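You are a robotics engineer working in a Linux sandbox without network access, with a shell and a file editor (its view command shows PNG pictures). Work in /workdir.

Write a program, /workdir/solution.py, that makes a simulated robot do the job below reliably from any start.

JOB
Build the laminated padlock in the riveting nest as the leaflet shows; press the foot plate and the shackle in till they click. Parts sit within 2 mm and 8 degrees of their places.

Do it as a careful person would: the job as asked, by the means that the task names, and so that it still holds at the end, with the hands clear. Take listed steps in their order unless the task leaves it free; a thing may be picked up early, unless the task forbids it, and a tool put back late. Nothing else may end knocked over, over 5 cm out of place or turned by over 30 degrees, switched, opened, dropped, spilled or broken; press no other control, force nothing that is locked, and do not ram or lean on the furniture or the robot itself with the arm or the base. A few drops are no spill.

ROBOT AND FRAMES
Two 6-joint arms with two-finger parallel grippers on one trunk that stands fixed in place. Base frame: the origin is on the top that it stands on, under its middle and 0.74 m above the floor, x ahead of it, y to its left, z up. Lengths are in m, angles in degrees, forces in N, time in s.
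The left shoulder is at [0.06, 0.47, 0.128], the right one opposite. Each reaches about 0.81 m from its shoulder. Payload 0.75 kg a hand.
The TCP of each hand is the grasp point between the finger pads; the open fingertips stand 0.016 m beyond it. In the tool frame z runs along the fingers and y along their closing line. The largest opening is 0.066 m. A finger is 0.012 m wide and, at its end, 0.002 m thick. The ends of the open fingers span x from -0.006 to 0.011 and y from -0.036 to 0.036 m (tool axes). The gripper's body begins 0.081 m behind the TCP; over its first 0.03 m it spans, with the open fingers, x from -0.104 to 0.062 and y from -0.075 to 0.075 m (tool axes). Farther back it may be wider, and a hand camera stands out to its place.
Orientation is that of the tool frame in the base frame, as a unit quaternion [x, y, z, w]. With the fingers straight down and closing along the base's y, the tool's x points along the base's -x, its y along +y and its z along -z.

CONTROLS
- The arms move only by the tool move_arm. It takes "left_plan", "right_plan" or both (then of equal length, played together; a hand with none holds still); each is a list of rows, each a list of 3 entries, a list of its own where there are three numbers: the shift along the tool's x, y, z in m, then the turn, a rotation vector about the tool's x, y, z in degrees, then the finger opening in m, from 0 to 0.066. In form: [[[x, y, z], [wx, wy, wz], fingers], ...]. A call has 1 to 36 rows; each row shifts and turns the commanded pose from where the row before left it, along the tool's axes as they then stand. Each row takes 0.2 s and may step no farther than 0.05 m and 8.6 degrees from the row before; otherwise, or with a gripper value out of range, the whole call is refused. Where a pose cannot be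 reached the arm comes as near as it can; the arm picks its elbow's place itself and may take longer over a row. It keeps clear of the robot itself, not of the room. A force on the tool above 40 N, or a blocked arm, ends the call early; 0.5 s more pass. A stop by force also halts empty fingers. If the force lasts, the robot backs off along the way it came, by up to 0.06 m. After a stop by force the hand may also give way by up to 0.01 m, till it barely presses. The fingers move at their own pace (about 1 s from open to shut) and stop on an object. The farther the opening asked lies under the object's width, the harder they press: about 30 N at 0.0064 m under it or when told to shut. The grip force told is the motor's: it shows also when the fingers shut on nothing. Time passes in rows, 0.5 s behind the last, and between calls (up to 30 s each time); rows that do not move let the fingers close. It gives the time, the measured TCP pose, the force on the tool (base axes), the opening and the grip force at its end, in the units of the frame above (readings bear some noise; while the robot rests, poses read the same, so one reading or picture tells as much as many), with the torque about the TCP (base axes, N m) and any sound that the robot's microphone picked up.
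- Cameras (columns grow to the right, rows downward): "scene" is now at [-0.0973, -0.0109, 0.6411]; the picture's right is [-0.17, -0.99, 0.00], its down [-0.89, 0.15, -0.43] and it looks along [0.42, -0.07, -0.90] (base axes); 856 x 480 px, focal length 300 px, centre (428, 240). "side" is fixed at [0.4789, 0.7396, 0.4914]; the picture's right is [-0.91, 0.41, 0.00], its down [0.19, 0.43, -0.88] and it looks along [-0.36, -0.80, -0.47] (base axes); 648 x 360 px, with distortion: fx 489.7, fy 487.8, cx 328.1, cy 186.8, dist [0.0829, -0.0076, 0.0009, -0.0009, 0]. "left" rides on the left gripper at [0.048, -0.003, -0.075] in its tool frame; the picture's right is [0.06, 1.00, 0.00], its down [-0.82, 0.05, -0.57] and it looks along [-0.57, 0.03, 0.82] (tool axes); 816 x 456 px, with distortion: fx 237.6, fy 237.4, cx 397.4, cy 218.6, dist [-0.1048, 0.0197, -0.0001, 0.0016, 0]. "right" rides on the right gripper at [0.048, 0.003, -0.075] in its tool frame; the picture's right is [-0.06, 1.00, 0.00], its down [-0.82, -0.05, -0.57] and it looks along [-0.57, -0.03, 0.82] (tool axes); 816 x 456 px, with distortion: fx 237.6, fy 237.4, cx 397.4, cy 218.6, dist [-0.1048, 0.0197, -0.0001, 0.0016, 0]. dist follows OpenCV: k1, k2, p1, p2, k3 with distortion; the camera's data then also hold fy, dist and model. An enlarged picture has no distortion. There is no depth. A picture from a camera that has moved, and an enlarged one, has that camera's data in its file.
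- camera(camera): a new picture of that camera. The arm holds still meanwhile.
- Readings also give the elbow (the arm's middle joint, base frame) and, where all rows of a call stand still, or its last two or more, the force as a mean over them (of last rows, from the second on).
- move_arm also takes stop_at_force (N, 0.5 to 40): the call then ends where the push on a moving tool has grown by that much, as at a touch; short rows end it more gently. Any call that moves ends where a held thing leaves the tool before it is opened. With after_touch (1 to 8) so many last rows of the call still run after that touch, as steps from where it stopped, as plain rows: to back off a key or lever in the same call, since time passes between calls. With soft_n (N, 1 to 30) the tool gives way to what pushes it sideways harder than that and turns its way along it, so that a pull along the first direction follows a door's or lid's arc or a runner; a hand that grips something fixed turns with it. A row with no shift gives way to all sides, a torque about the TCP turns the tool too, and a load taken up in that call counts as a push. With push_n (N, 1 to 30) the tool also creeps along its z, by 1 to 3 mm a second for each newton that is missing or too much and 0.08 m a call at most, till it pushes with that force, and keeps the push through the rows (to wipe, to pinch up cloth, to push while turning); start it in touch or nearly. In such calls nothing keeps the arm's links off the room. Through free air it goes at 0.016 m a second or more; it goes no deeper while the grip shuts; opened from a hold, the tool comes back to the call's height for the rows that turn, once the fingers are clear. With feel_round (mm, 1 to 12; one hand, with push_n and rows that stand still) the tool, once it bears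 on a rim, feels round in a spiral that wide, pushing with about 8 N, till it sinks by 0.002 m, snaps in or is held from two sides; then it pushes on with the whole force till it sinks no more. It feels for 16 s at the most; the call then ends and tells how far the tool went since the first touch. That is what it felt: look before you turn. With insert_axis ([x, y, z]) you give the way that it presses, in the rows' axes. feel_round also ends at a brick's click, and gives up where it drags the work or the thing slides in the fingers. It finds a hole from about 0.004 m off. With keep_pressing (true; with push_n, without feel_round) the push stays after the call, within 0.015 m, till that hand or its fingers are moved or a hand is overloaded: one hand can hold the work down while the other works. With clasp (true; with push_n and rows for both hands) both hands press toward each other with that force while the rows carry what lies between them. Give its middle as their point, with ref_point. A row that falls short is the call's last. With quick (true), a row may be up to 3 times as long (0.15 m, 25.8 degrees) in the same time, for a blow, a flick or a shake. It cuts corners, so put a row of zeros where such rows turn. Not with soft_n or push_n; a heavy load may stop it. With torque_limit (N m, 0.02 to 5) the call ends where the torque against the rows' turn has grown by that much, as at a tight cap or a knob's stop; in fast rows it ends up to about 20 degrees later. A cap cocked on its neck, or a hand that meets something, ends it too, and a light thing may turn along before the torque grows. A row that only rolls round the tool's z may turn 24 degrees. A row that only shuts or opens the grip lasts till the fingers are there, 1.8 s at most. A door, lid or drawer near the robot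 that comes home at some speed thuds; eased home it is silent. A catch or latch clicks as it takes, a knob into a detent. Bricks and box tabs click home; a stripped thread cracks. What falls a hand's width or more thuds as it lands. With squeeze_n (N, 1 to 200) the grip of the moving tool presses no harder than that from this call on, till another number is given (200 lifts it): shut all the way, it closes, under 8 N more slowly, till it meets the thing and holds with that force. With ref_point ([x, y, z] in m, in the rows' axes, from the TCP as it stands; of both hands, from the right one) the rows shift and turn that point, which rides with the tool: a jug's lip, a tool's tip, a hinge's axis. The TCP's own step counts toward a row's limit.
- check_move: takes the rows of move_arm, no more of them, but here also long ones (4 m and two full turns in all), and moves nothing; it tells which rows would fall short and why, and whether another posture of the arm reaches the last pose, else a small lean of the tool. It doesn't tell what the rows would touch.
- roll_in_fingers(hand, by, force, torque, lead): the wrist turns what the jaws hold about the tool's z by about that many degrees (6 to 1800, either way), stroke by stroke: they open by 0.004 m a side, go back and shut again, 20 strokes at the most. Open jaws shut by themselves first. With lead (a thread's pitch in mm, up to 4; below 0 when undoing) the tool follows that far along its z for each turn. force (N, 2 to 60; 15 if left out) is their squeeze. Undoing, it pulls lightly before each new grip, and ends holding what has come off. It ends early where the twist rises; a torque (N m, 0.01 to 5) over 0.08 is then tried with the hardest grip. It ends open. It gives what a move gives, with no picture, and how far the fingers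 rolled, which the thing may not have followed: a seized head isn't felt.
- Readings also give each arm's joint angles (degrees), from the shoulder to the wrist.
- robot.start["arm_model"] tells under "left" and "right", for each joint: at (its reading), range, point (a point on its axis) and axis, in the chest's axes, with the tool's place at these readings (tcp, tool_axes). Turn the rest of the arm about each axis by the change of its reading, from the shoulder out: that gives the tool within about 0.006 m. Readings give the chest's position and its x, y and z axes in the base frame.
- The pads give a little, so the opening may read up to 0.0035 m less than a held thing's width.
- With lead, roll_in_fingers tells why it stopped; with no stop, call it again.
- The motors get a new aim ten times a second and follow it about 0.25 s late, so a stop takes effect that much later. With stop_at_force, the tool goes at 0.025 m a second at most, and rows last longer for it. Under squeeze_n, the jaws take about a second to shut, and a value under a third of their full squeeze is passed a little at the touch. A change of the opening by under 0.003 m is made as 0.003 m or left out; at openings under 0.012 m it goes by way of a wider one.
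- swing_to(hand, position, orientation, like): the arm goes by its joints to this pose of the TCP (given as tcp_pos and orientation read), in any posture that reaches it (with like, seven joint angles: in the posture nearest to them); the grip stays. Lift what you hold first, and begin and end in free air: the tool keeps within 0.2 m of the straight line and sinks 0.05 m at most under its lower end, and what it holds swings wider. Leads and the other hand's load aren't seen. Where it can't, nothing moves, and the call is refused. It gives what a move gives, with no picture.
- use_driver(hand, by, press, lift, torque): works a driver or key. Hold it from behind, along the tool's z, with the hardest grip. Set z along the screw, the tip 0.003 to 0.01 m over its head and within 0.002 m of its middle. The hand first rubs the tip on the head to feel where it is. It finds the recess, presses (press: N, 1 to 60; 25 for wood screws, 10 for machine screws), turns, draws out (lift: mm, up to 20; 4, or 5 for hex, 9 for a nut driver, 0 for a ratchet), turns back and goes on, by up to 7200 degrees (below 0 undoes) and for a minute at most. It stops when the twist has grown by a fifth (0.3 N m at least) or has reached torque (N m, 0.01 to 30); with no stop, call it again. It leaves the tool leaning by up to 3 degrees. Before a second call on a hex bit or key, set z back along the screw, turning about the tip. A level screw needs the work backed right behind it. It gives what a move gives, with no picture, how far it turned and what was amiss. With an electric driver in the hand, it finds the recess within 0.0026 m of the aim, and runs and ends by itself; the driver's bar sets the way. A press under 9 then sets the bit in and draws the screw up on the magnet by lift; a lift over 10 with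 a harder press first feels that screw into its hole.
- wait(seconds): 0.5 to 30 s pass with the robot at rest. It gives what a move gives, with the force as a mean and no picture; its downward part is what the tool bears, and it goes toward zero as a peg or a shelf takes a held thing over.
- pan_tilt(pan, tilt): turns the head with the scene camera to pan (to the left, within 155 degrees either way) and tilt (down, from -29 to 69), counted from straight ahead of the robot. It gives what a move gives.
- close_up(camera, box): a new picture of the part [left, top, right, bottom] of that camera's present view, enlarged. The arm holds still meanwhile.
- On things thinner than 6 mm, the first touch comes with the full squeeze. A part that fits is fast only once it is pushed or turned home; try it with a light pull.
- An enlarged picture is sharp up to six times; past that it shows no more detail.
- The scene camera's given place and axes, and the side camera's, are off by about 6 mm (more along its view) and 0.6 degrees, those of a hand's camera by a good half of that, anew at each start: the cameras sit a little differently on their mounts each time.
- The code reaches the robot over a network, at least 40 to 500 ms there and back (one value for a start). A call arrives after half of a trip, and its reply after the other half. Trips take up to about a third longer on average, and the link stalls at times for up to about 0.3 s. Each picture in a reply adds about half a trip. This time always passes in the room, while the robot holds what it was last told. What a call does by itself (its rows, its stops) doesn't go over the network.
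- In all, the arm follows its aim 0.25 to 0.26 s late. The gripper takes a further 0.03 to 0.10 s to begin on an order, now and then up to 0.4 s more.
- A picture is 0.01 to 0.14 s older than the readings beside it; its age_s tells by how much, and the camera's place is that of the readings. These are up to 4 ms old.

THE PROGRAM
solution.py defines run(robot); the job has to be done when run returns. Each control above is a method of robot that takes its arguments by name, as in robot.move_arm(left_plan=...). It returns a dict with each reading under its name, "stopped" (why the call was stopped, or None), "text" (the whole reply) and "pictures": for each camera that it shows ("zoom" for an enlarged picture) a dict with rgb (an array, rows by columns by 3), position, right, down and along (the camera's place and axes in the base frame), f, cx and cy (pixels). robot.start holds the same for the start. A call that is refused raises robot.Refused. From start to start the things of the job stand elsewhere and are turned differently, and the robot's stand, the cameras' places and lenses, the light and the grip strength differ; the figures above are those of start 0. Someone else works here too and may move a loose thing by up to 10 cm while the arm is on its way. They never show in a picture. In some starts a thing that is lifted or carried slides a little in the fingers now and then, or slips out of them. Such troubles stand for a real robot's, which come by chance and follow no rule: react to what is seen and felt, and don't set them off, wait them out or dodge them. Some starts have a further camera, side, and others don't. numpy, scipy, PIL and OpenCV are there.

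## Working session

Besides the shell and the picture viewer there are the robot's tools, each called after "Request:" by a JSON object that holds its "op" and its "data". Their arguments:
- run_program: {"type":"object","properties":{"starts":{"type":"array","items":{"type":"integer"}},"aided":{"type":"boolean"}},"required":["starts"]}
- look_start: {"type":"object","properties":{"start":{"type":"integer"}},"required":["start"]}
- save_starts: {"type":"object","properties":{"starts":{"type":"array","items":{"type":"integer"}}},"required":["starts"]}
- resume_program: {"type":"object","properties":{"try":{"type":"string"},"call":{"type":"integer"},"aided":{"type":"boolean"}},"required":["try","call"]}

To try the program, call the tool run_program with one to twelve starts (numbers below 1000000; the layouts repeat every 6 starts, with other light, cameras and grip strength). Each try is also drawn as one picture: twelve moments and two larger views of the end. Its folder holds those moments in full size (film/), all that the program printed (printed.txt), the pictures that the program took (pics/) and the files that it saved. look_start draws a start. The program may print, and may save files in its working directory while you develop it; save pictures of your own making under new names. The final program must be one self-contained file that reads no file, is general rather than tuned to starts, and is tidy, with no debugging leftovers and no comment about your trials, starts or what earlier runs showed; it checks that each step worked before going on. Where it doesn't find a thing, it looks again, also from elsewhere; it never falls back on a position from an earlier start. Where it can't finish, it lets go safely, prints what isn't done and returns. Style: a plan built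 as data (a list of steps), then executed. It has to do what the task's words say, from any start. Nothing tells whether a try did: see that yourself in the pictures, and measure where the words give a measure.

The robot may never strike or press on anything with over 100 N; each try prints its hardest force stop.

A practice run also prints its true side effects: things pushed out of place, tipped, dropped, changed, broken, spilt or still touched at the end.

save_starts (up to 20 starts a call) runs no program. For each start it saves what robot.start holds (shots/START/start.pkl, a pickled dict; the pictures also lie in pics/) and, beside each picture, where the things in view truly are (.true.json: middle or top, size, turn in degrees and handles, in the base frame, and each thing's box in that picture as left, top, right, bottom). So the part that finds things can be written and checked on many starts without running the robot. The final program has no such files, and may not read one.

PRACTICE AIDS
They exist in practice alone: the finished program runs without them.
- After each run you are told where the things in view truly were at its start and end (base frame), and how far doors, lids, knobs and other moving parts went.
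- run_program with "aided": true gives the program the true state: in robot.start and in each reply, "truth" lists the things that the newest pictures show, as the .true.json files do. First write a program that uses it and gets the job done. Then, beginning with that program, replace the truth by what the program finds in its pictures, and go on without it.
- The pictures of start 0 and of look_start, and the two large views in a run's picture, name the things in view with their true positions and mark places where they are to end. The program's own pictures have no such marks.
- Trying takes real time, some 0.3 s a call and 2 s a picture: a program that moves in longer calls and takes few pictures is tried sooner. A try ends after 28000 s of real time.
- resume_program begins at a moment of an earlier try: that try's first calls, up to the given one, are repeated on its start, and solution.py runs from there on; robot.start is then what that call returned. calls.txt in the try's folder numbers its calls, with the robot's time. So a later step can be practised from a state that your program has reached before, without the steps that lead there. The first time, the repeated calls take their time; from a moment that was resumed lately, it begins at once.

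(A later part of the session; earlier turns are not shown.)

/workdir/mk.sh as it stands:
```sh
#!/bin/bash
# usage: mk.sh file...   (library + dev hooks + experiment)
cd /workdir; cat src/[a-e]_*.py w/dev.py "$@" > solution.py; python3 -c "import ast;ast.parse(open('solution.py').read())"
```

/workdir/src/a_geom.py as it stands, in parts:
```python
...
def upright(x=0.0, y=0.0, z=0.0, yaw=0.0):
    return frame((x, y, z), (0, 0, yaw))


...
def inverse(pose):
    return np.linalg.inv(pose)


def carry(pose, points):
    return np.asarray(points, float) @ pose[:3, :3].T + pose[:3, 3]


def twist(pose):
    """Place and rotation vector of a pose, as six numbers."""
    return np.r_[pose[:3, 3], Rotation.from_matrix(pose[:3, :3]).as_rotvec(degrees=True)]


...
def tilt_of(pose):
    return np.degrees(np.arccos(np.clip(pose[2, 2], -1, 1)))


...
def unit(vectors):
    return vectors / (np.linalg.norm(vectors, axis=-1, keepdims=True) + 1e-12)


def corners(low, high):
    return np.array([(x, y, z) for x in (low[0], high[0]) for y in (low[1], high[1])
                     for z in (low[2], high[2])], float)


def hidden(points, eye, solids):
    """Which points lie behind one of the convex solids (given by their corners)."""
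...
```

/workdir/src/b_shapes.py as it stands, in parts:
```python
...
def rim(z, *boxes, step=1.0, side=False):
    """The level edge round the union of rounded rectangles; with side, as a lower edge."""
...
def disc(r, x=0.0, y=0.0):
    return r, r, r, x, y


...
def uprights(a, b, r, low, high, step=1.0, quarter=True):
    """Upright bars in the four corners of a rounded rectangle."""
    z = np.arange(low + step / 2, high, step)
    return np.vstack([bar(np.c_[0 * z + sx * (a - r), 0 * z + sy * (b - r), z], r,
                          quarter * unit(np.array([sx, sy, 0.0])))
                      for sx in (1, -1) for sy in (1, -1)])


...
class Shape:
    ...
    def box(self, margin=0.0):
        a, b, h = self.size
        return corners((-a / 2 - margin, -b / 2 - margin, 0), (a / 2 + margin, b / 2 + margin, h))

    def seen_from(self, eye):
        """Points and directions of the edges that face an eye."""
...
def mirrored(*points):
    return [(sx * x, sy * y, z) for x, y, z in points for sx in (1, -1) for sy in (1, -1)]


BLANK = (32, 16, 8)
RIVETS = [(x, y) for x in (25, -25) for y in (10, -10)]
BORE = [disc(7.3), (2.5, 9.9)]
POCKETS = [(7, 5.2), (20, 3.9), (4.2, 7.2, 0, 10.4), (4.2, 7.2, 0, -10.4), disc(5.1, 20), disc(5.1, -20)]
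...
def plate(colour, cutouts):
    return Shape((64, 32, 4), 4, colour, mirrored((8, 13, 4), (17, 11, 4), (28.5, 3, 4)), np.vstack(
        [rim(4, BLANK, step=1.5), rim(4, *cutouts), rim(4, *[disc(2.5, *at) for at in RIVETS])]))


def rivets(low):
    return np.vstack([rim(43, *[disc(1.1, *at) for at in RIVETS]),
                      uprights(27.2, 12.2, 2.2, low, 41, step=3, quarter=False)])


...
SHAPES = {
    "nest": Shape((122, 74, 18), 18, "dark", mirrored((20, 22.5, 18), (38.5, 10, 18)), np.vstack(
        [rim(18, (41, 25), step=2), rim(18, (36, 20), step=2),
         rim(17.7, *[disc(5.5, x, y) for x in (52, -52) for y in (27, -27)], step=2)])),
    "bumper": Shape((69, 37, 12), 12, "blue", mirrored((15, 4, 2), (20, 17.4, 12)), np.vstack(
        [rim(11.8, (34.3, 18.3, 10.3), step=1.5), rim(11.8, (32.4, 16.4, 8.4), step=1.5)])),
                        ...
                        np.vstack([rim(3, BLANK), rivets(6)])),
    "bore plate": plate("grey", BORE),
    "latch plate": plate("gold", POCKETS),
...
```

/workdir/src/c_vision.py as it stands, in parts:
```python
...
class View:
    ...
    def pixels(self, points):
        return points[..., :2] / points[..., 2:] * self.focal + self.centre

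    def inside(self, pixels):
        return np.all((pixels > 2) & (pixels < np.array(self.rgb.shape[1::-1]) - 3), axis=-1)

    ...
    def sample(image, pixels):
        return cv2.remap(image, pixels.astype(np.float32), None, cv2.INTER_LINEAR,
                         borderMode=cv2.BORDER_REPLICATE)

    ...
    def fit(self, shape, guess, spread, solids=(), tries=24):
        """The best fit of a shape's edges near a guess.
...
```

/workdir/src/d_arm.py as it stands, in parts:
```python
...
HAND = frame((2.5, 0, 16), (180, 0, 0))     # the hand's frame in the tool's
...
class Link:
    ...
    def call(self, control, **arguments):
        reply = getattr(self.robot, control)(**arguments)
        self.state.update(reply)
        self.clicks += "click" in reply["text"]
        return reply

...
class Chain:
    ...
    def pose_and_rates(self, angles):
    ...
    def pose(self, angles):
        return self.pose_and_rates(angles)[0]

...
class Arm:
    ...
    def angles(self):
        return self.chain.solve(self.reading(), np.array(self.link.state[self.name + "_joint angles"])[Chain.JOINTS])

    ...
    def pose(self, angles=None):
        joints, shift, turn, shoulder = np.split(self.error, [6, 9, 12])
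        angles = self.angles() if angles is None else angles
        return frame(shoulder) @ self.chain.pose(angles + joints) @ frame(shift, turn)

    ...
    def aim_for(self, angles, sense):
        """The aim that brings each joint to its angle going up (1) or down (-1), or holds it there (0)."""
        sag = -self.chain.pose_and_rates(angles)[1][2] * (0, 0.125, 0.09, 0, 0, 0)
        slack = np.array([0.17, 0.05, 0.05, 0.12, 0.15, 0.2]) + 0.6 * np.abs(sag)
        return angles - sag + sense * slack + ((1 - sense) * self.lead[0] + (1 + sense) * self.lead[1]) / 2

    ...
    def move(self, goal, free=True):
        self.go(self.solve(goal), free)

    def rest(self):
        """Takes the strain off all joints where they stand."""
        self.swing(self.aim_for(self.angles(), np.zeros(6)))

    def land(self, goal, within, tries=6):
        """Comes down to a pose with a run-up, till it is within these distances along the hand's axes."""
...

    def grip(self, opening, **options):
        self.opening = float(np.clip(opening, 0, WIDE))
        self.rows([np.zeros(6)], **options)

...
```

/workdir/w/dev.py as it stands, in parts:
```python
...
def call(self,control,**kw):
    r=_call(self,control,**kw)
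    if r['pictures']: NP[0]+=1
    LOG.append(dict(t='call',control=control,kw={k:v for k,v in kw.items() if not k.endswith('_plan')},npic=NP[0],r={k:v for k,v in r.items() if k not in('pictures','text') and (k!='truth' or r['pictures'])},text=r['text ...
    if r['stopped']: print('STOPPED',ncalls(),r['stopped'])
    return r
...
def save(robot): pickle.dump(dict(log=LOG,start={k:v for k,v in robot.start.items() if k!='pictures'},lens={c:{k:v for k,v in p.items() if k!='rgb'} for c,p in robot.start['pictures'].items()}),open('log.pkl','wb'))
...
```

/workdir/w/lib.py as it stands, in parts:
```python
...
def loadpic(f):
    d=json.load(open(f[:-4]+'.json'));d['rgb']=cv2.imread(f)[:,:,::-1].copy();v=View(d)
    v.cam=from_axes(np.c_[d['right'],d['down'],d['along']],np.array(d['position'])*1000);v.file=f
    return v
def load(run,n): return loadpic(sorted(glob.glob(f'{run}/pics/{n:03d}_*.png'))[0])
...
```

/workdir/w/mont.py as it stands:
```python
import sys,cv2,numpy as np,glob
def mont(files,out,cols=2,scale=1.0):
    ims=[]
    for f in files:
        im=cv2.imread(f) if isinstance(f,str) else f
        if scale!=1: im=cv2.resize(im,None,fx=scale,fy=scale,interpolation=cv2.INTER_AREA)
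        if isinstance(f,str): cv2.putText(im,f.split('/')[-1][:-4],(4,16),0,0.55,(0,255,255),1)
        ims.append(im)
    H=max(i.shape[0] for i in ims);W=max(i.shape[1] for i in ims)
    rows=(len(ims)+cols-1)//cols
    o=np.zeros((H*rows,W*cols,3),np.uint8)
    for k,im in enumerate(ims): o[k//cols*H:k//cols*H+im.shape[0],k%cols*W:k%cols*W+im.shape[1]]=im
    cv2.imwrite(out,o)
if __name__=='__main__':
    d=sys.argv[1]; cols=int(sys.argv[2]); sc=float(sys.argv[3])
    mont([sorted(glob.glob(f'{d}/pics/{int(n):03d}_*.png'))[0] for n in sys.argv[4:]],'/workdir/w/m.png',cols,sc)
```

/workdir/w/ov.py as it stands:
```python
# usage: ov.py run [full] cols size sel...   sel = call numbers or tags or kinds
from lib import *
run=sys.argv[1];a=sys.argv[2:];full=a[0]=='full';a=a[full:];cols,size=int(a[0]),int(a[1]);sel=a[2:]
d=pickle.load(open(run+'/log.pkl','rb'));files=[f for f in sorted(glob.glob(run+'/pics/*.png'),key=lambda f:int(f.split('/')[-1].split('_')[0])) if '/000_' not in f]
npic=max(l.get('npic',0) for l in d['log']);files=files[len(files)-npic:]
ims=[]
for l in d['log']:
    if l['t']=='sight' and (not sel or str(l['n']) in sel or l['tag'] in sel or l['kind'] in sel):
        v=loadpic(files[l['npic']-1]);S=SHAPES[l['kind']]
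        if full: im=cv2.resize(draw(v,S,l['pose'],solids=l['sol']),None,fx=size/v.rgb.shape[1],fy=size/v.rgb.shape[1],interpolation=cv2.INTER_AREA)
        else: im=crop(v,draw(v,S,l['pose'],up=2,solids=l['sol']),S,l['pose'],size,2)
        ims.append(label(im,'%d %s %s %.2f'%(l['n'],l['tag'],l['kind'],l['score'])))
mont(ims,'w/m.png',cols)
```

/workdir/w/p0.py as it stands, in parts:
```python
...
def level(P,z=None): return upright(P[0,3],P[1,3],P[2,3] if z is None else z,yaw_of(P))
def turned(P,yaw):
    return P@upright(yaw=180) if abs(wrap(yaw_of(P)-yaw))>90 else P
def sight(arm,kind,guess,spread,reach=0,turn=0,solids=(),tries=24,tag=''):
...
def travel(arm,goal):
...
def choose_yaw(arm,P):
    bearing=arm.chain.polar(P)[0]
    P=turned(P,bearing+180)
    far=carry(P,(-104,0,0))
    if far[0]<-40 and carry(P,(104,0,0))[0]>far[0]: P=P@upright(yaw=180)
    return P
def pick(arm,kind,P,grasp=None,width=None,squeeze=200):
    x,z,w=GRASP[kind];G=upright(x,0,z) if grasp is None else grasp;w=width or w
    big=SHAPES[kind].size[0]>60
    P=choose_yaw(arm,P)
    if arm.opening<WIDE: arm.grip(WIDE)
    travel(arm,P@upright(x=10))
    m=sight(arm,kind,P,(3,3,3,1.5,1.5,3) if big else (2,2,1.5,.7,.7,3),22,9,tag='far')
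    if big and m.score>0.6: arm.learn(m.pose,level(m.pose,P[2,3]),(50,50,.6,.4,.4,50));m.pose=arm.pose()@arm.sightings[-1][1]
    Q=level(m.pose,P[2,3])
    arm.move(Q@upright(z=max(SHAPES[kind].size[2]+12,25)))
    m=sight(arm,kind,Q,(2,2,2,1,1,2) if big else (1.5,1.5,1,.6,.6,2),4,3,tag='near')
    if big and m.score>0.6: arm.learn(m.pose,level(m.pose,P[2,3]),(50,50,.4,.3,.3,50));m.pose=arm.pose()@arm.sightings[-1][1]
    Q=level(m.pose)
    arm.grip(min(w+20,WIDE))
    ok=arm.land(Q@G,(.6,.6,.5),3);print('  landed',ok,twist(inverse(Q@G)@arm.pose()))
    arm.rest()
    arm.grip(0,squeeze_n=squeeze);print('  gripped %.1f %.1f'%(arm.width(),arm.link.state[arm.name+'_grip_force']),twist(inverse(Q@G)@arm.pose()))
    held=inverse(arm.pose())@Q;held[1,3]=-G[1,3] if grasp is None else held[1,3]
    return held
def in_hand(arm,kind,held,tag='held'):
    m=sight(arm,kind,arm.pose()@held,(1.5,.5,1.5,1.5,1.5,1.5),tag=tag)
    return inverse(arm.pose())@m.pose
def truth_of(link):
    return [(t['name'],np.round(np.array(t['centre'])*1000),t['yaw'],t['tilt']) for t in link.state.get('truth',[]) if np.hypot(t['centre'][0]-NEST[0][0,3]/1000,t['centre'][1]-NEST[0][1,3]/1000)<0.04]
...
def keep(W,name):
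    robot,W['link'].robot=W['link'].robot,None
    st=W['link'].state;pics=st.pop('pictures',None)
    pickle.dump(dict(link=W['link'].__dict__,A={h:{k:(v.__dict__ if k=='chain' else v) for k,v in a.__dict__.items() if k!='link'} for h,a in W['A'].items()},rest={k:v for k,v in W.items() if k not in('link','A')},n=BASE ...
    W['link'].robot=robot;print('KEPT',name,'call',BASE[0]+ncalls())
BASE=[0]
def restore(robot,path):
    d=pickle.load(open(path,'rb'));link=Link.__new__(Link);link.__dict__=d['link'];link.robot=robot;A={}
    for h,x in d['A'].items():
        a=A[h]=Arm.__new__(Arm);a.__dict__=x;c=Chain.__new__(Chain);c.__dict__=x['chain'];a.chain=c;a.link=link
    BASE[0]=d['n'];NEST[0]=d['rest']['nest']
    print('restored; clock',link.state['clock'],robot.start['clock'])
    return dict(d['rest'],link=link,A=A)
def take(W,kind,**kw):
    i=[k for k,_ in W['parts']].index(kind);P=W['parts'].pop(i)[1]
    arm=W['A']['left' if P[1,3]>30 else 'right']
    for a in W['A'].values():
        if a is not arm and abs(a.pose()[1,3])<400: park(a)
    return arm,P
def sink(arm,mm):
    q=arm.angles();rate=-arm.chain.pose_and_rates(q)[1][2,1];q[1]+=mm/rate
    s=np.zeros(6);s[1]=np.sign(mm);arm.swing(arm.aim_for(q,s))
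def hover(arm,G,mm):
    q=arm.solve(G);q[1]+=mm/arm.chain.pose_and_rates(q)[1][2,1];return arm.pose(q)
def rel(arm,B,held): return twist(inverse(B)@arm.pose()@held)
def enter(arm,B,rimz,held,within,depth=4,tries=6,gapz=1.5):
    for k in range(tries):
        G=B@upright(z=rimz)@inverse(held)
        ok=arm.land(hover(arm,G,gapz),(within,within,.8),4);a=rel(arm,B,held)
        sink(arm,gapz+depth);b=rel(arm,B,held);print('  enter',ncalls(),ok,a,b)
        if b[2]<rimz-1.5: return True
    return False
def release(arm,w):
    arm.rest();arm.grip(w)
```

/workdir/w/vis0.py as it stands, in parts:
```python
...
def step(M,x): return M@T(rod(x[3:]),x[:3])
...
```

```bash
cd /workdir
sed -i 's/self.clicks += "click" in reply\["text"\]/self.clicks += any(sound in str(reply.get("heard")) for sound in ("snap", "click"))/' src/d_arm.py
sed -i "s/    if r\['stopped'\]: print('STOPPED',ncalls(),r\['stopped'\])/    if r['stopped']: print('STOPPED',ncalls(),r['stopped'])\n    if r.get('heard'): print('HEARD',ncalls(),r['heard'])/" w/dev.py
python3 - <<'E'
s=open('/workdir/w/p0.py').read()
s=s.replace("""    i=[k for k,_ in W['parts']].index(kind);P=W['parts'].pop(i)[1]
""","""    i=min([i for i,(k,_) in enumerate(W['parts']) if k==kind],key=lambda i:abs(W['parts'][i][1][1,3]));P=W['parts'].pop(i)[1]
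""")
s=s.replace("""    P=choose_yaw(arm,P)
""","""    P=choose_yaw(arm,P@level(G,0))@inverse(level(G,0))
""").replace("travel(arm,P@upright(x=10))","travel(arm,P@level(G,0)@upright(x=10))").replace("arm.move(Q@upright(z=max(SHAPES[kind].size[2]+12,25)))","arm.move(Q@level(G,max(SHAPES[kind].size[2]+12,25)))")
s+='''
def put_plate(W,kind,z,G=None,w=None):
    arm,P=take(W,kind);N=turned(W['nest'],90*arm.side)
    held=pick(arm,kind,P,G,w);G=np.eye(4) if G is None else G
    F=N@upright(z=16)
    travel(arm,F@level(G,0));arm.move(F@upright(z=55)@inverse(held))
    held=in_hand(arm,kind,held);print('held',twist(held@G))
    F=sight(arm,'nest',N,(1.5,1.5,1.5,.5,.5,1),solids=[carry(arm.pose()@held,SHAPES[kind].box(.5)),carry(N@upright(z=14),corners((-35,-19,0),(35,19,max(12,z+2))))],tag='target').pose@upright(z=16)
    enter(arm,F,43,held,.7,5)
    for zz in((43+max(z,11))/2,max(z+1,11)):
        arm.move(F@upright(z=zz)@inverse(held),False);print('  ',zz,rel(arm,F,held))
    release(arm,66)
    arm.move(F@level(G,50))
    sight(arm,kind,F@upright(z=z),(1,1,4,2,2,1),tag='placed')
    print(truth_of(W['link'])[-1:])
'''
open('/workdir/w/p0.py','w').write(s)
E
cat > w/e17.py <<'E'
def run(robot):
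    W=restore(robot,'/workdir/runs/020_start0/state_foot.pkl');A=W['A']
    try:
        put_plate(W,'bore plate',3);put_plate(W,'bore plate',7)
        keep(W,'bore2')
        arm,P=take(W,'core');N=turned(W['nest'],90*arm.side)
        travel(arm,N);arm.move(N@upright(z=50))
        B=level(sight(arm,'bore plate',N@upright(z=23),(1,1,2,1,1,1),tag='target').pose)
        held=pick(arm,'core',P)
        travel(arm,B);arm.move(B@upright(z=25)@inverse(held))
        held=in_hand(arm,'core',held);print('held',twist(held))
        enter(arm,B,4,held,.5)
        arm.move(B@upright(z=-4)@inverse(held),False);print(rel(arm,B,held))
        release(arm,30);arm.move(B@upright(z=42));arm.grip(66)
        sight(arm,'core',B@upright(z=-4),(1,1,4,2,2,2),tag='placed')
        print(truth_of(W['link']))
        keep(W,'core')
        put_plate(W,'bore plate',11);put_plate(W,'bore plate',15,upright(0,0,0.3,90),64)
        put_plate(W,'latch plate',19)
        print(truth_of(W['link']))
        keep(W,'latch1')
    finally: save(robot)
E
./mk.sh w/p0.py w/e17.py
```

```text
(no output)
```

Request:
{"op": "resume_program", "data": {"try": "runs/020_start0", "call": 88, "aided": true}}

```text
start 0: the program ran to its end; ended at 313 s after 174 calls; force stops 0; side effects: none; picture: runs/022_start0/film.png
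truly, at the start (base frame, m): padlock bumper middle [0.198, 0.227, 0.006], turned 78.0 degrees; bore plate middle [0.025, -0.305, 0.02], turned 175.0 degrees; bore plate middle [0.034, -0.244, 0.02], turned 170.0 degrees; bore plate middle [0.043, -0.182, 0.02], turned 173.0 degrees; bore plate middle [0.052, -0.121, 0.02], turned 169.0 degrees; latch plate middle [0.26, -0.254, 0.02], turned -167.0 degrees; latch plate middle [0.25, -0.193, 0.02], turned -172.0 degrees; latch plate middle [0.24, -0.132, 0.02], turned -169.0 degrees; shackle plate middle [0.229, -0.071, 0.02], turned -173.0 degrees; shackle plate middle [0.219, -0.01, 0.02], turned -167.0 degrees; padlock core middle [0.198, 0.064, 0.011], turned 108.0 degrees; padlock cam middle [0.106, 0.221, 0.006], turned 103.0 degrees; locking dog middle [0.159, 0.305, 0.006], turned 73.0 degrees; locking dog middle [0.028, 0.297, 0.006], turned 61.0 degrees; riveted foot plate middle [0.304, 0.237, 0.022], turned 111.0 degrees; padlock shackle middle [0.025, 0.144, 0.043], turned 77.0 degrees
truly, at the end (base frame, m): padlock bumper middle [0.105, 0.005, 0.02], turned 90.0 degrees; bore plate middle [0.105, 0.005, 0.038], turned -90.0 degrees; bore plate middle [0.105, 0.005, 0.031], turned -90.0 degrees; bore plate middle [0.106, 0.005, 0.027], turned -90.0 degrees; bore plate middle [0.105, 0.005, 0.023], turned -90.0 degrees; latch plate middle [0.26, -0.254, 0.02], turned -167.0 degrees; latch plate middle [0.25, -0.193, 0.02], turned -172.0 degrees; latch plate middle [0.106, 0.005, 0.042], turned -90.0 degrees; shackle plate middle [0.229, -0.071, 0.02], turned -173.0 degrees; shackle plate middle [0.219, -0.01, 0.02], turned -167.0 degrees; padlock core middle [0.106, 0.005, 0.031], turned 90.0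 degrees; padlock cam middle [0.106, 0.221, 0.006], turned 103.0 degrees; locking dog middle [0.159, 0.305, 0.006], turned 73.0 degrees; locking dog middle [0.028, 0.297, 0.006], turned 61.0 degrees; riveted foot plate middle [0.105, 0.005, 0.038], turned 90.0 degrees; padlock shackle middle [0.025, 0.144, 0.043], turned 77.0 degrees
5 -0.08 -0.07]
  landed True [-0.58 -0.17  0.07  0.27  0.01  0.13]
  gripped 30.8 30.4 [-0.91 -0.46  0.07  0.16 -0.    0.25]
  106 held bore plate 0.76 [ 0.11  0.13 -0.65 -0.16  0.08  0.04]
held [ 1.02  0.13 -1.02 -0.32  0.08 -0.21]
  107 target nest 0.87 [-0.34 -0.07  0.1   0.    0.03  0.1 ]
  enter 110 True [-0.69 -0.23 44.58 -0.02  0.19  0.09] [ 0.07 -0.34 36.96 -0.03 -0.61  0.03]
   27.0 [-0.35 -0.12 26.79 -0.07 -0.12 -0.08]
   12 [-0.14 -0.27 11.91  0.04 -0.11 -0.03]
  116 placed bore plate 0.73 [-0.17 -0.67  0.19  0.06  0.36  0.  ]
[('riveted foot plate', array([105.,   5.,  38.]), 90.0, 0)]
  120 far bore plate 0.95 [ 1.17 -0.64  0.15 -0.15 -0.08 -0.36]
  122 near bore plate 0.85 [-0.17  0.38  0.11  0.1  -0.18  0.09]
  landed True [-0.12  0.01  0.21  0.09  0.29 -0.19]
  gripped 63.2 29.8 [ 1.09  0.14 -0.5   0.02  0.03  0.07]
  132 held bore plate 0.88 [-0.22 -0.   -0.16  0.02 -0.15  0.06]
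held [-1.09  0.08  0.33 -0.17 -0.06 -0.01]
  133 target nest 0.84 [0.02 0.04 0.22 0.01 0.01 0.11]
  enter 138 True [ 0.19 -0.52 43.9   0.01  0.07  0.23] [-0.19 -0.78 39.58 -0.11 -0.27  0.14]
   29.0 [-0.15 -0.36 28.76 -0.16  0.07  0.03]
   16 [-0.79  0.66 22.01 -0.3   0.41 -0.24]
  144 placed bore plate 0.81 [-0.74 -0.18  4.11  0.8  -1.89 -0.13]
[('riveted foot plate', array([105.,   5.,  38.]), 90.0, 0)]
  147 far latch plate 0.93 [ 1.18 -0.33  0.44  0.07 -0.15 -0.09]
  149 near latch plate 0.93 [-0.    0.43  0.27  0.   -0.27 -0.33]
  landed False [ 0.31 -0.61  0.21  0.19  0.23  0.18]
  gripped 30.8 30.0 [ 0.45  0.15 -0.17  0.41  0.1   0.06]
  162 held latch plate 0.87 [ 0.07  0.06 -0.3  -0.21 -0.06  0.02]
held [-0.38  0.06 -0.43 -0.62 -0.15 -0.04]
  163 target nest 0.89 [-0.39 -0.12 -0.06  0.    0.02  0.04]
  enter 168 True [-0.22 -0.6  43.82 -0.04  0.25  0.13] [ 0.89  0.38 36.46 -0.06 -0.4   0.  ]
   31.0 [ 0.35  0.45 30.52 -0.16 -0.16 -0.01]
   20 [ 0.07  0.77 23.69  0.22 -0.07  0.06]
  174 placed latch plate 0.80 [-0.09  0.64  5.    0.22 -0.68 -0.09]
[('riveted foot plate', array([105.,   5.,  38.]), 90.0, 0)]
[('padlock bumper', array([105.,   5.,  20.]), 90.0, 0), ('bore plate', array([105.,   5.,  38.]), -90.0, 1), ('bore plate', array([105.,   5.,  31.]), -90.0, 0), ('bore plate', array([106.,   5.,  27.]), -90.0, 0), ('bore plate', array([105.,   5.,  23.]), -90.0, 0), ('latch plate', array([106.,   5.,  42.]), -90.0, 1), ('padlock core', array([106.,   5.,  31.]), 90.0, 0), ('riveted foot plate', array([105.,   5.,  38.]), 90.0, 0)]
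KEPT latch1 call 262
```

```bash
cd /workdir && head -52 runs/022_start0/printed.txt | cut -c1-170; python3 w/ov.py runs/022_start0 4 470 placed core
```

```text
restored; clock 109.0 109.3
  5 far bore plate 0.94 [ 1.26  1.16 -1.04 -0.04 -0.43  0.07]
  7 near bore plate 0.89 [-0.87 -0.16  0.37 -0.04 -0.21 -0.42]
  landed False [ 0.92 -0.08  0.53 -0.14 -0.18  0.26]
  gripped 30.8 30.0 [ 0.24 -0.27  0.02 -0.03 -0.17  0.14]
  21 held bore plate 0.76 [ 0.03  0.07 -0.35 -0.16 -0.18  0.03]
held [-0.22  0.07 -0.67 -0.14 -0.01 -0.11]
  22 target nest 0.89 [-0.12  0.11  0.2   0.    0.01 -0.03]
  enter 25 True [-0.02  0.12 44.77  0.13  0.27  0.1 ] [ 0.96 -0.25 38.07 -0.12 -0.46  0.13]
   27.0 [ 0.25 -0.11 27.15  0.    0.04 -0.07]
   11 [ 0.23 -0.25 10.63 -0.06  0.05 -0.17]
  31 placed bore plate 0.76 [-0.16 -0.1   0.22  0.03  0.48 -0.04]
[('riveted foot plate', array([105.,   5.,  38.]), 90.0, 0)]
  35 far bore plate 0.94 [ 0.77  0.04  0.06 -0.04 -0.18 -0.24]
  37 near bore plate 0.91 [ 0.22  0.69  0.6  -0.04 -0.12 -0.14]
  landed True [ 0.51 -0.26 -0.12 -0.15  0.09  0.18]
  gripped 30.8 30.1 [ 0.08 -0.24 -0.31 -0.16  0.21  0.18]
  47 held bore plate 0.75 [-0.09  0.12 -0.7  -0.03 -0.08 -0.01]
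held [-0.16  0.12 -0.69  0.13 -0.29 -0.19]
  48 target nest 0.88 [-0.24 -0.14 -0.06  0.01  0.03 -0.06]
  enter 51 True [-0.07 -0.33 45.14  0.    0.07 -0.2 ] [ 0.61 -0.19 39.35 -0.17 -0.42 -0.25]
   27.0 [ 0.27 -0.14 26.63 -0.13 -0.19  0.2 ]
   11 [ 0.42 -0.09 10.51 -0.19 -0.17 -0.22]
  57 placed bore plate 0.80 [ 0.56 -0.34  0.73  0.01  0.07 -0.1 ]
[('riveted foot plate', array([105.,   5.,  38.]), 90.0, 0)]
KEPT bore2 call 145
  62 target bore plate 0.79 [-0.54 -0.19  1.35 -0.09  0.03  0.05]
  65 far core 0.87 [0.08 0.99 0.02 0.12 0.03 0.34]
  67 near core 0.87 [ 0.13 -0.27  0.57  0.2  -0.01  0.21]
  landed False [ 0.01  0.94  0.01  0.13 -0.03  0.06]
  gripped 17.9 30.1 [ 0.23  0.97  0.01  0.14 -0.03  0.06]
  80 held core 0.85 [-0.37 -0.32  0.4  -0.92  0.41  0.24]
held [-0.6  -0.31 -9.11 -1.06  0.44  0.19]
  enter 83 True [ 0.08  0.1   6.06 -0.24  0.23  0.11] [ 1.51 -0.76  0.66 -0.29 -0.5   0.17]
[-0.04 -0.16 -2.9  -0.19 -0.09  0.11]
  89 placed core 0.74 [-0.23 -0.25  1.13  0.17  0.86 -0.25]
[('padlock bumper', array([105.,   5.,  20.]), 90.0, 0), ('bore plate', array([105.,   4.,  27.]), -91.0, 0), ('bore plate', array([105.,   4.,  23.]), -90.0, 0), ('padlo
KEPT core call 177
  94 far bore plate 0.94 [ 1.61 -0.07  0.11 -0.03 -0.29 -0.31]
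  96 near bore plate 0.90 [-0.68  0.01  0.23 -0.05 -0.08 -0.07]
  landed True [-0.58 -0.17  0.07  0.27  0.01  0.13]
  gripped 30.8 30.4 [-0.91 -0.46  0.07  0.16 -0.    0.25]
  106 held bore plate 0.76 [ 0.11  0.13 -0.65 -0.16  0.08  0.04]
held [ 1.02  0.13 -1.02 -0.32  0.08 -0.21]
  107 target nest 0.87 [-0.34 -0.07  0.1   0.    0.03  0.1 ]
  enter 110 True [-0.69 -0.23 44.58 -0.02  0.19  0.09] [ 0.07 -0.34 36.96 -0.03 -0.61  0.03]
   27.0 [-0.35 -0.12 26.79 -0.07 -0.12 -0.08]
   12 [-0.14 -0.27 11.91  0.04 -0.11 -0.03]
  116 placed bore plate 0.73 [-0.17 -0.67  0.19  0.06  0.36  0.  ]
[('riveted foot plate', array([105.,   5.,  38.]), 90.0, 0)]
  120 far bore plate 0.95 [ 1.17 -0.64  0.15 -0.15 -0.08 -0.36]
  122 near bore plate 0.85 [-0.17  0.38  0.11  0.1  -0.18  0.09]
```

View /workdir/w/m.png

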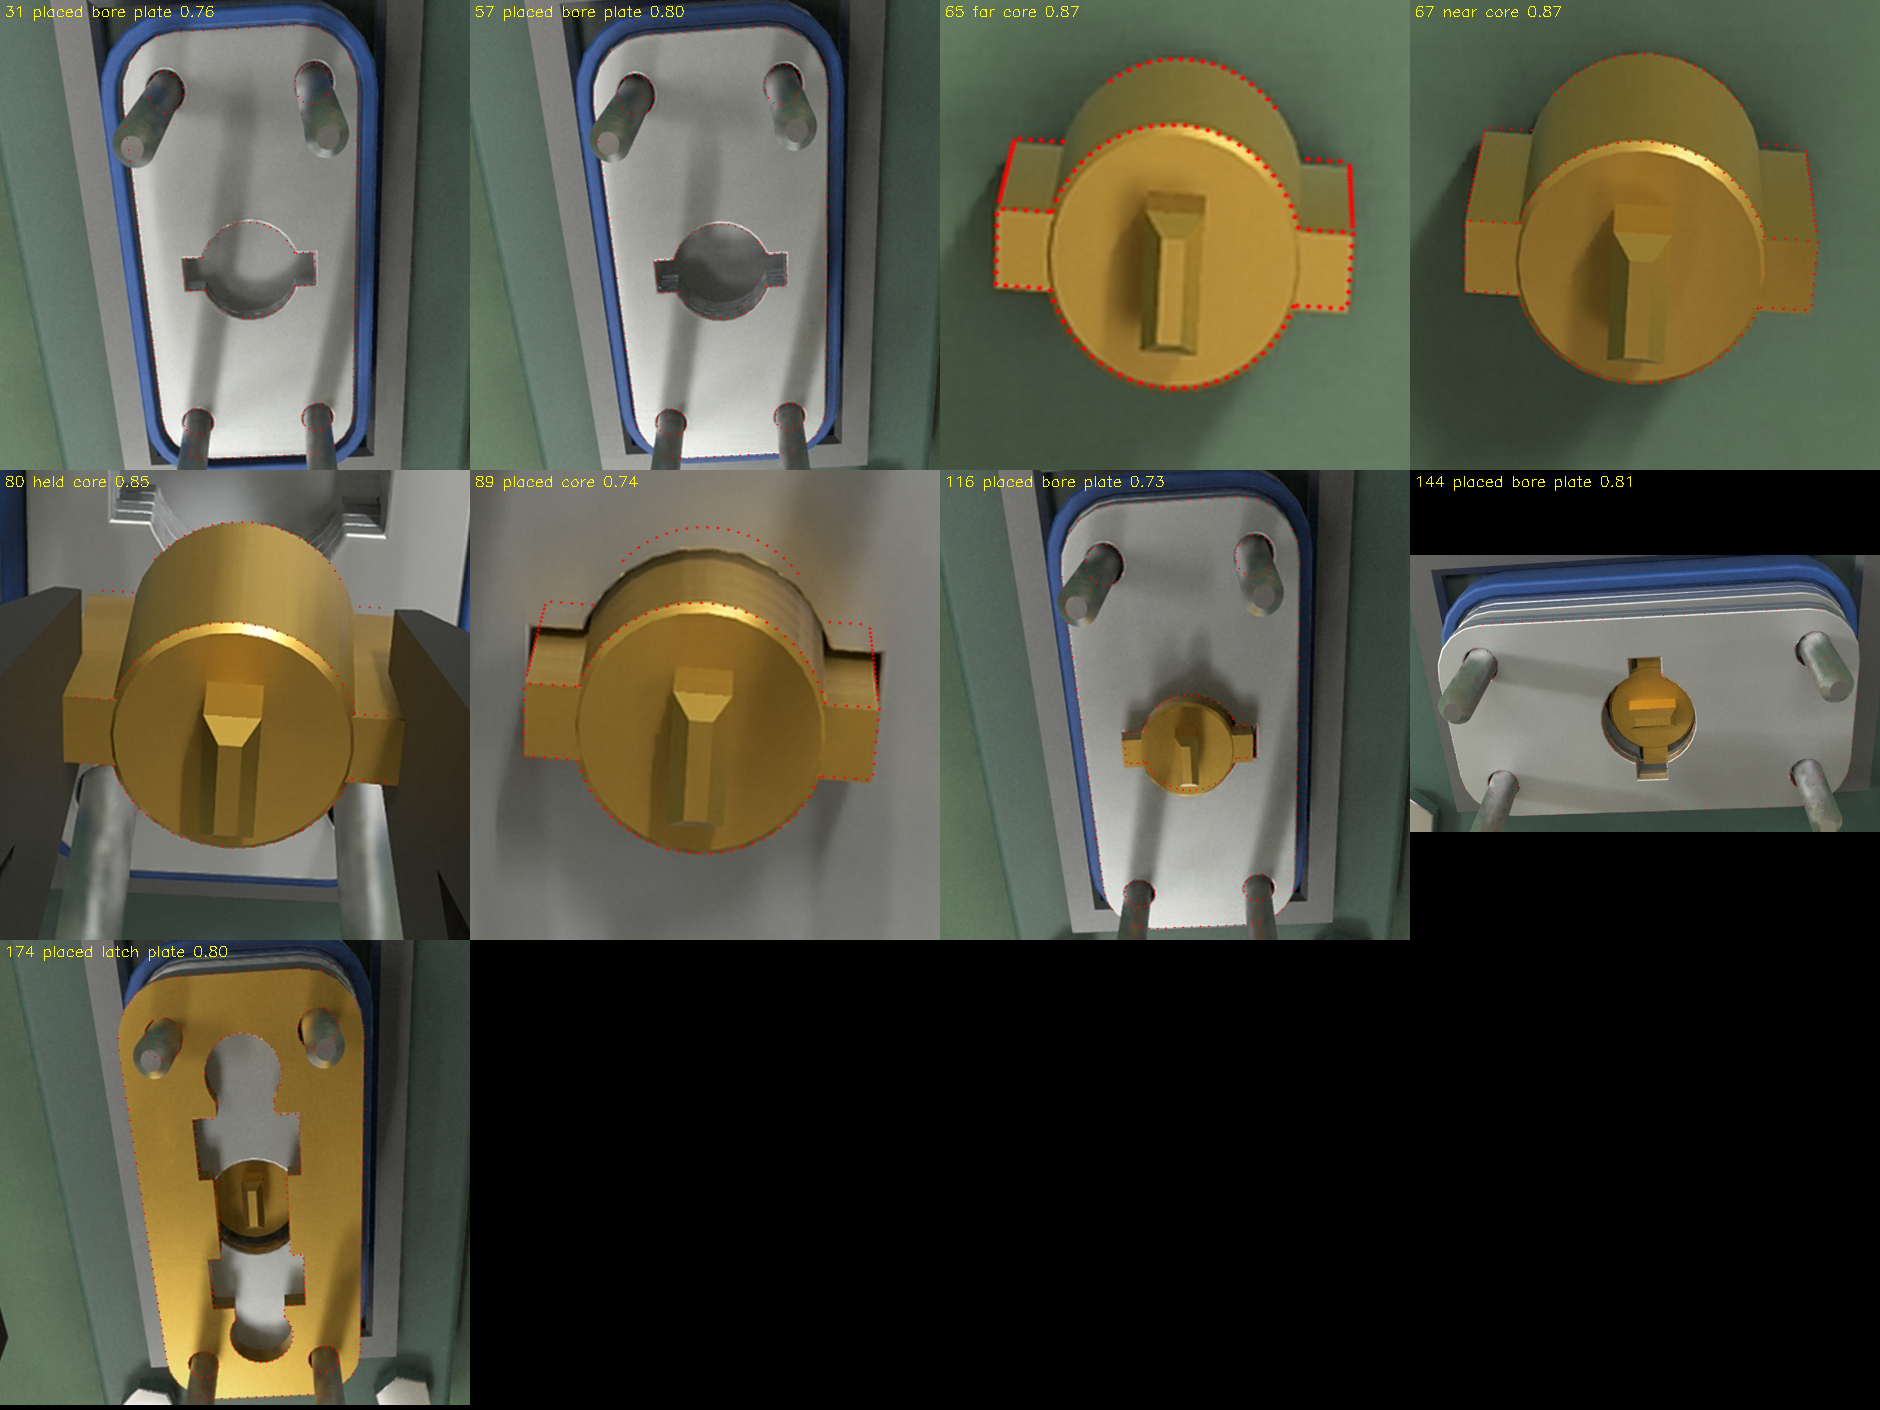

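```bash
cd /workdir && cat > w/par.py <<'E'
# parameter fitting of shapes on logged sightings
from lib import *
from scipy.optimize import minimize
def sights(runs,kinds,tags=None,minscore=0.7):
    out=[]
    for run in runs:
        d=pickle.load(open(run+'/log.pkl','rb'));files=[f for f in sorted(glob.glob(run+'/pics/*.png'),key=lambda f:int(f.split('/')[-1].split('_')[0])) if '/000_' not in f]
        npic=max(l.get('npic',0) for l in d['log']);files=files[len(files)-npic:]
        for l in d['log']:
            if l['t']=='sight' and l['kind'] in kinds and (tags is None or l['tag'] in tags) and l['score']>minscore: out.append(dict(l,v=loadpic(files[l['npic']-1]),run=run))
    return out
def resp(O,E):
    tot=[];S=Shape((1,1,1),0,'dark',[],E)
    for o in O:
        v,P=o['v'],o['pose']
        p,al=S.seen_from(inverse(P)[:3,3]);seen=carry(P,p);k=v.inside(v.pixels(seen))
        if o.get('occl'): k&=~hidden(seen,np.zeros(3),o['sol'])
        if k.sum()<4: continue
        px=v.pixels(seen[k]);n=unit(v.pixels(carry(P,p[k]+.01*al[k]))-px)[:,::-1]*(1,-1)
        g=np.linalg.norm(v.sample(v.tone,(px+n*.7)[None])-v.sample(v.tone,(px-n*.7)[None]),axis=2)[0]
        tot.append(np.mean(np.sqrt(g)))
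    return np.mean(tot)
def opt(O,name,f,x0,st,n=3):
    rng=np.random.default_rng(0);st=np.array(st,float);res=[]
    for t in range(n):
        x=np.array(x0)+rng.normal(size=len(x0))*st*(t>0)
        r=minimize(lambda x:-resp(O,f(*x)),x,method='Nelder-Mead',options=dict(initial_simplex=np.vstack([x,x+np.diag(st)]),xatol=.02,fatol=1e-3,maxfev=140))
        res.append('%s %.2f'%(r.x,-r.fun))
    print(name,' | '.join(res))
E
cat > w/t12.py <<'E'
from par import *
O=sights(['runs/022_start0'],['bore plate','latch plate'],['near'])
opt(O,'blank',lambda z,a,b,r:rim(z,(a,b,r),step=2),[4,32,16,8],[.2,.1,.1,.3])
opt(O,'holes',lambda z,x,y,r:rim(z,*[disc(r,sx*x,sy*y) for sx in(1,-1) for sy in(1,-1)]),[4,25,10,2.5],[.2,.1,.1,.1])
opt([o for o in O if o['kind']=='bore plate'],'bore',lambda z,r,a,b:rim(z,disc(r),(a,b)),[4,7.3,2.5,9.9],[.2,.1,.1,.1])
O=sights(['runs/018_start0','runs/019_start0','runs/020_start0'],['bumper'],['near','far','target','placed'])
opt(O,'bumper out',lambda z,a,b,r:rim(z,(a,b,r),step=2),[11.8,34.3,18.3,10.3],[.2,.1,.1,.3])
opt(O,'bumper in',lambda z,a,b,r:rim(z,(a,b,r),step=2),[11.8,32.4,16.4,8.4],[.2,.1,.1,.3])
opt(O,'bumper hole',lambda z,r:rim(z,disc(r)),[2.5,7],[.5,.3])
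opt(O,'bumper low',lambda z,a,b,r:rim(z,(a,b,r),step=2,side=True),[0.2,34.4,18.4,10.3],[.4,.1,.1,.3])
O=sights(['runs/019_start0','runs/020_start0'],['foot plate'],['near','far','placed'])
opt(O,'foot',lambda z,a,b,r:rim(z,(a,b,r),step=2),[3,32,16,8],[.4,.1,.1,.3])
opt(O,'tips',lambda z,x,y,r:rim(z,*[disc(r,sx*x,sy*y) for sx in(1,-1) for sy in(1,-1)]),[43,25,10,1.1],[.4,.1,.1,.1])
E
python3 w/t12.py
```

```text
blank [ 3.96 32.04 16.    8.27] 2.01 | [ 3.98 32.03 16.    8.48] 2.00 | [ 3.97 32.   16.    8.06] 2.00
holes [ 4.02 25.03 10.02  2.57] 2.04 | [ 4.02 25.02 10.02  2.57] 2.04 | [ 4.01 25.03 10.03  2.57] 2.04
bore [4.1  7.44 2.47 9.98] 2.24 | [4.11 7.43 2.47 9.99] 2.24 | [4.11 7.44 2.47 9.98] 2.24
bumper out [11.88 34.26 18.34 10.46] 1.44 | [11.87 34.29 18.34 10.59] 1.44 | [11.87 34.28 18.34 10.56] 1.44
bumper in [11.78 32.39 16.4   8.79] 1.55 | [11.82 32.4  16.4   9.17] 1.55 | [11.8  32.33 16.39  8.54] 1.55
bumper hole [2.52 6.95] 1.52 | [2.49 6.96] 1.52 | [2.51 6.96] 1.52
bumper low [ 0.18 34.28 18.32 10.94] 1.37 | [ 0.08 34.37 18.74 10.55] 1.53 | [-0.01 34.22 18.29 10.77] 1.36
foot [ 3.2  32.05 15.96  8.05] 1.84 | [ 3.12 32.11 15.98  8.52] 1.85 | [ 3.06 32.04 15.94  8.02] 1.83
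tips [42.97 24.95  9.99  1.16] 1.24 | [42.97 24.95  9.99  1.16] 1.24 | [42.97 24.94  9.99  1.15] 1.24
```

```bash
cd /workdir && cat > w/t13.py <<'E'
from par import *
O=sights(['runs/019_start0','runs/020_start0'],['foot plate'],['near','far','placed','held','target'])
O=O[:3]+O[-5:]
for tip in(42.5,43,43.5,44,44.5):
  for r in(2.1,2.25):
    E=np.vstack([rim(4,BLANK),rim(tip,*[disc(1.15,*at) for at in RIVETS]),uprights(25+r,10+r,r,7,41,step=3,quarter=False)])
    S=Shape((64,32,43),4,'grey',[],E);R=[];sc=[]
    for o in O:
        m=o['v'].fit(S,o['pose']@upright(z=-1),(2,2,2,1,1,1),o['sol'],6);sc.append(m.score);P=o['camera']@m.pose;R.append([P[2,3],tilt_of(P)])
    print(tip,r,'%.3f'%np.mean(sc),np.array(R).T.ravel())
O=sights(['runs/018_start0','runs/019_start0','runs/020_start0'],['bumper'],['near','far','target','placed'])
for inner in(0.3,0.45,0.6,0.75):
  for z in(11.7,12):
    E=np.vstack([rim(z,(34.5-(12-z)*.7,18.5-(12-z)*.7,10.5),step=1.5),rim(z,(32+inner,16+inner,8+inner),step=1.5),rim(2.5,disc(7)),rim(0.2,(34.5,18.5,10.5),step=1.5,side=True)])
    S=Shape((69,37,12),12,'grey',[],E);R=[];sc=[]
    for o in O:
        m=o['v'].fit(S,o['pose'],(2,2,2,1,1,1),o['sol'],6);sc.append(m.score);P=o['camera']@m.pose;R.append([P[2,3],tilt_of(P)])
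    print(inner,z,'%.3f'%np.mean(sc),np.array(R).T.ravel())
E
python3 w/t13.py
```

```text
42.5 2.1 0.776 [-1.77 -1.31 44.13 -1.88 -1.35 42.87 15.13 15.74  0.41  0.37  0.34  0.48  0.42  0.49  0.99  0.13]
42.5 2.25 0.836 [-1.8  -1.32 44.17 -1.93 -1.36 43.13 15.11 15.35  0.44  0.39  0.31  0.5   0.45  0.36  1.13  0.8 ]
43 2.1 0.799 [-1.92 -1.37 44.04 -2.03 -1.43 42.95 15.64 15.84  0.44  0.4   0.35  0.48  0.43  0.4   0.22  0.17]
43 2.25 0.864 [-1.96 -1.42 44.08 -2.09 -1.48 42.98 15.82 16.01  0.47  0.4   0.36  0.51  0.44  0.4   0.27  0.18]
43.5 2.1 0.815 [-2.08 -1.55 43.76 -2.18 -1.59 42.67 15.65 15.77  0.5   0.42  0.58  0.51  0.44  0.61  0.35  0.29]
43.5 2.25 0.881 [-2.14 -1.63 43.76 -2.26 -1.66 42.67 15.76 15.85  0.51  0.44  0.56  0.53  0.45  0.6   0.36  0.3 ]
44 2.1 0.810 [-2.22 -1.67 43.48 -2.34 -1.73 42.44 15.44 15.44  0.57  0.47  0.85  0.57  0.45  0.9   0.47  0.42]
44 2.25 0.873 [-2.31 -1.82 43.46 -2.43 -1.85 42.38 15.51 15.51  0.59  0.5   0.79  0.59  0.49  0.83  0.48  0.44]
44.5 2.1 0.789 [-2.34 -1.69 43.21 -2.45 -1.76 42.31 15.15 15.05  0.65  0.53  1.04  0.62  0.5   1.05  0.6   0.48]
44.5 2.25 0.850 [-2.44 -1.87 43.3  -2.55 -1.93 42.55 15.23 15.12  0.66  0.57  0.97  0.64  0.55  0.82  0.61  0.5 ]
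0.3 11.7 0.912 [ 1.9   0.06 14.57 14.76 14.67  0.8   0.84  0.89  0.82  0.81]
0.3 12 0.815 [ 0.48 -1.   13.5  13.63 13.53  0.65  0.65  0.57  0.73  0.75]
0.45 11.7 0.901 [ 1.45 -0.28 14.26 14.41 14.31  0.76  0.67  0.78  0.73  0.73]
0.45 12 0.927 [ 0.16 -1.2  13.38 13.48 13.35  0.64  0.54  0.6   0.66  0.7 ]
0.6 11.7 0.789 [ 0.99 -0.66 13.89 13.96 13.83  0.7   0.76  0.87  0.47  0.46]
0.6 12 0.940 [-0.34 -1.55 13.04 13.23 13.11  0.57  0.33  0.48  0.55  0.57]
0.75 11.7 0.681 [ 0.99 -1.54 13.   13.72 13.71  0.66  0.87  0.97  0.21  0.17]
0.75 12 0.840 [-0.72 -1.71 12.81 13.01 12.9   0.57  0.37  0.51  0.56  0.6 ]
```

```bash
cd /workdir && python3 - <<'E'
s=open('src/b_shapes.py').read()
a=s.index('    "nest": Shape(');b=s.index('    "bore plate": plate(')
s=s[:a]+'''    "nest": Shape((122, 74, 19), 19, "dark", mirrored((20, 22.5, 19), (38.5, 10, 19)), np.vstack(
        [rim(19, (41, 25), step=2), rim(19, (36, 20), step=2),
         rim(18.7, *[disc(5.5, x, y) for x in (52, -52) for y in (27, -27)], step=2)])),
    "bumper": Shape((69, 37, 12), 12, "blue", mirrored((15, 4, 2.5), (20, 17.4, 12)), np.vstack(
        [rim(12, (34.5, 18.5, 10.5), step=1.5), rim(12, (32.55, 16.55, 8.6), step=1.5), rim(2.5, disc(7))])),
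    "foot plate": Shape((64, 32, 43.4), 4, "grey", mirrored((4, 4, 4), (12, 10, 4), (18, 3, 4)),
                        np.vstack([rim(4, BLANK), rivets(7)])),
'''+s[b:]
s=s.replace("rim(43, *[disc(1.1, *at)","rim(43.4, *[disc(1.15, *at)").replace("uprights(27.2, 12.2, 2.2, low, 41","uprights(27.25, 12.25, 2.25, low, 41")
s=s.replace("BORE = [disc(7.3), (2.5, 9.9)]","BORE = [disc(7.4), (2.5, 10)]").replace("disc(2.5, *at) for at in RIVETS","disc(2.57, *at) for at in RIVETS")
open('src/b_shapes.py','w').write(s)
s=open('src/d_arm.py').read()
s=s.replace('''    def grip(self''','''    def play(self, aims, **options):
        """Runs through a series of joint aims without stopping between them."""
        poses = [self.chain.pose(aim) @ inverse(HAND) for aim in [self.aim, *aims]]
        steps = [twist(inverse(before) @ after) for before, after in zip(poses, poses[1:])]
        plan = [[(step[:3] / 1000).tolist(), step[3:].tolist(), self.opening / 1000] for step in steps]
        self.aim = aims[-1]
        return self.link.call("move_arm", **{self.name + "_plan": plan}, **options)

    def grip(self''')
open('src/d_arm.py','w').write(s)
s=open('w/p0.py').read()
s=s[:s.index('def put_plate')]+'''
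def wiggle(arm,press,radius,turns=2,start=0.3):
    q=arm.angles();R=arm.chain.pose_and_rates(q)[1];q[1]+=press/-R[2,1];aims=[]
    n=6*turns
    for k in range(n+1):
        a=k*np.pi/3;r=radius*(start+(1-start)*k/n)*(k<n)
        s=np.array([np.cos(a),1,0,0,np.sin(a),np.cos(a*1.5)])*[k<n,1,0,0,k<n,k<n]
        aims.append(arm.aim_for(q+s*r*np.array([1/8.1,0,0,0,1/3.75,0.4]),s))
    arm.play(aims)
def find_nest(arm,N,kind,held,top):
    return sight(arm,'nest',N,(1.5,1.5,1.5,.5,.5,1),solids=[carry(arm.pose()@held,SHAPES[kind].box(.5)),carry(N@upright(z=14),corners((-35,-19,0),(35,19,max(12,top-14))))],tag='target').pose
def put_plate(W,kind,z,G=None,w=None):
    arm,P=take(W,kind);N=turned(W['nest'],90*arm.side)
    held=pick(arm,kind,P,G,w);G=np.eye(4) if G is None else G
    travel(arm,N@level(G,0));arm.move(N@upright(z=72)@inverse(held))
    held=in_hand(arm,kind,held);print('held',twist(held@G))
    F=find_nest(arm,N,kind,held,z)
    enter(arm,F,60,held,.7,5)
    low=max(z+0.5,27)
    arm.move(F@upright(z=low)@inverse(held),False);print('  ',low,rel(arm,F,held))
    for r in(1,2,3):
        if rel(arm,F,held)[2]<low+1.3: break
        wiggle(arm,2,r);print('  wiggled',r,rel(arm,F,held))
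    release(arm,66)
    arm.move(F@level(G,66))
    sight(arm,kind,F@upright(z=z),(1,1,4,2,2,1),tag='placed')
    print([t[1][2] for t in truth_of(W['link'])])
'''
open('w/p0.py','w').write(s)
E
cat > w/e18.py <<'E'
def run(robot):
    W=restore(robot,'/workdir/runs/022_start0/state_core.pkl');A=W['A'];BASE[0]=228
    W['link'].state.update(robot.start)
    try:
        take(W,'bore plate') if 0 else None
        W['parts']=[p for p in W['parts'] if p[0]!='bore plate']
        arm=A['right'];arm.opening=0;arm.rest();z0=arm.pose()[2,3]
        for r in(1,2,3):
            wiggle(arm,2,r);print('wiggled',r,arm.pose()[2,3]-z0)
            if arm.pose()[2,3]<z0-1.5: break
        release(arm,66);arm.move(level(arm.pose(),66))
        put_plate(W,'latch plate',36.5)
        print(truth_of(W['link']))
        keep(W,'latch1')
        arm,P=take(W,'cam');N=turned(W['nest'],90*arm.side)
        travel(arm,N);arm.move(N@upright(z=52))
        B=level(sight(arm,'latch plate',N@upright(z=35.5),(1,1,2,1,1,1),tag='target').pose)
        held=pick(arm,'cam',P)
        travel(arm,B);arm.move(B@upright(z=15)@inverse(held))
        held=in_hand(arm,'cam',held);print('held',twist(held))
        sight(arm,'latch plate',B,(.5,.5,.5,.3,.3,.5),solids=[carry(arm.pose()@held,SHAPES['cam'].box(.5))],tag='target')
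        W['B'],W['held']=B,held
        keep(W,'camhold')
        for dx,dy in((1.2,0),(0,1.0),(0,-0.6),(-0.6,0),(0,0)):
            G=B@upright(dx,dy,4)@inverse(held);H=hover(arm,G,2.5)
            ok=arm.land(H,(.35,.35,.7),4);print('land',dx,dy,ok,rel(arm,B,held))
            sink(arm,6);print('   sunk',rel(arm,B,held))
            in_hand(arm,'cam',held)
            arm.move(B@upright(z=15)@inverse(held),False)
    finally: save(robot)
E
./mk.sh w/p0.py w/e18.py
```

```text
(no output)
```

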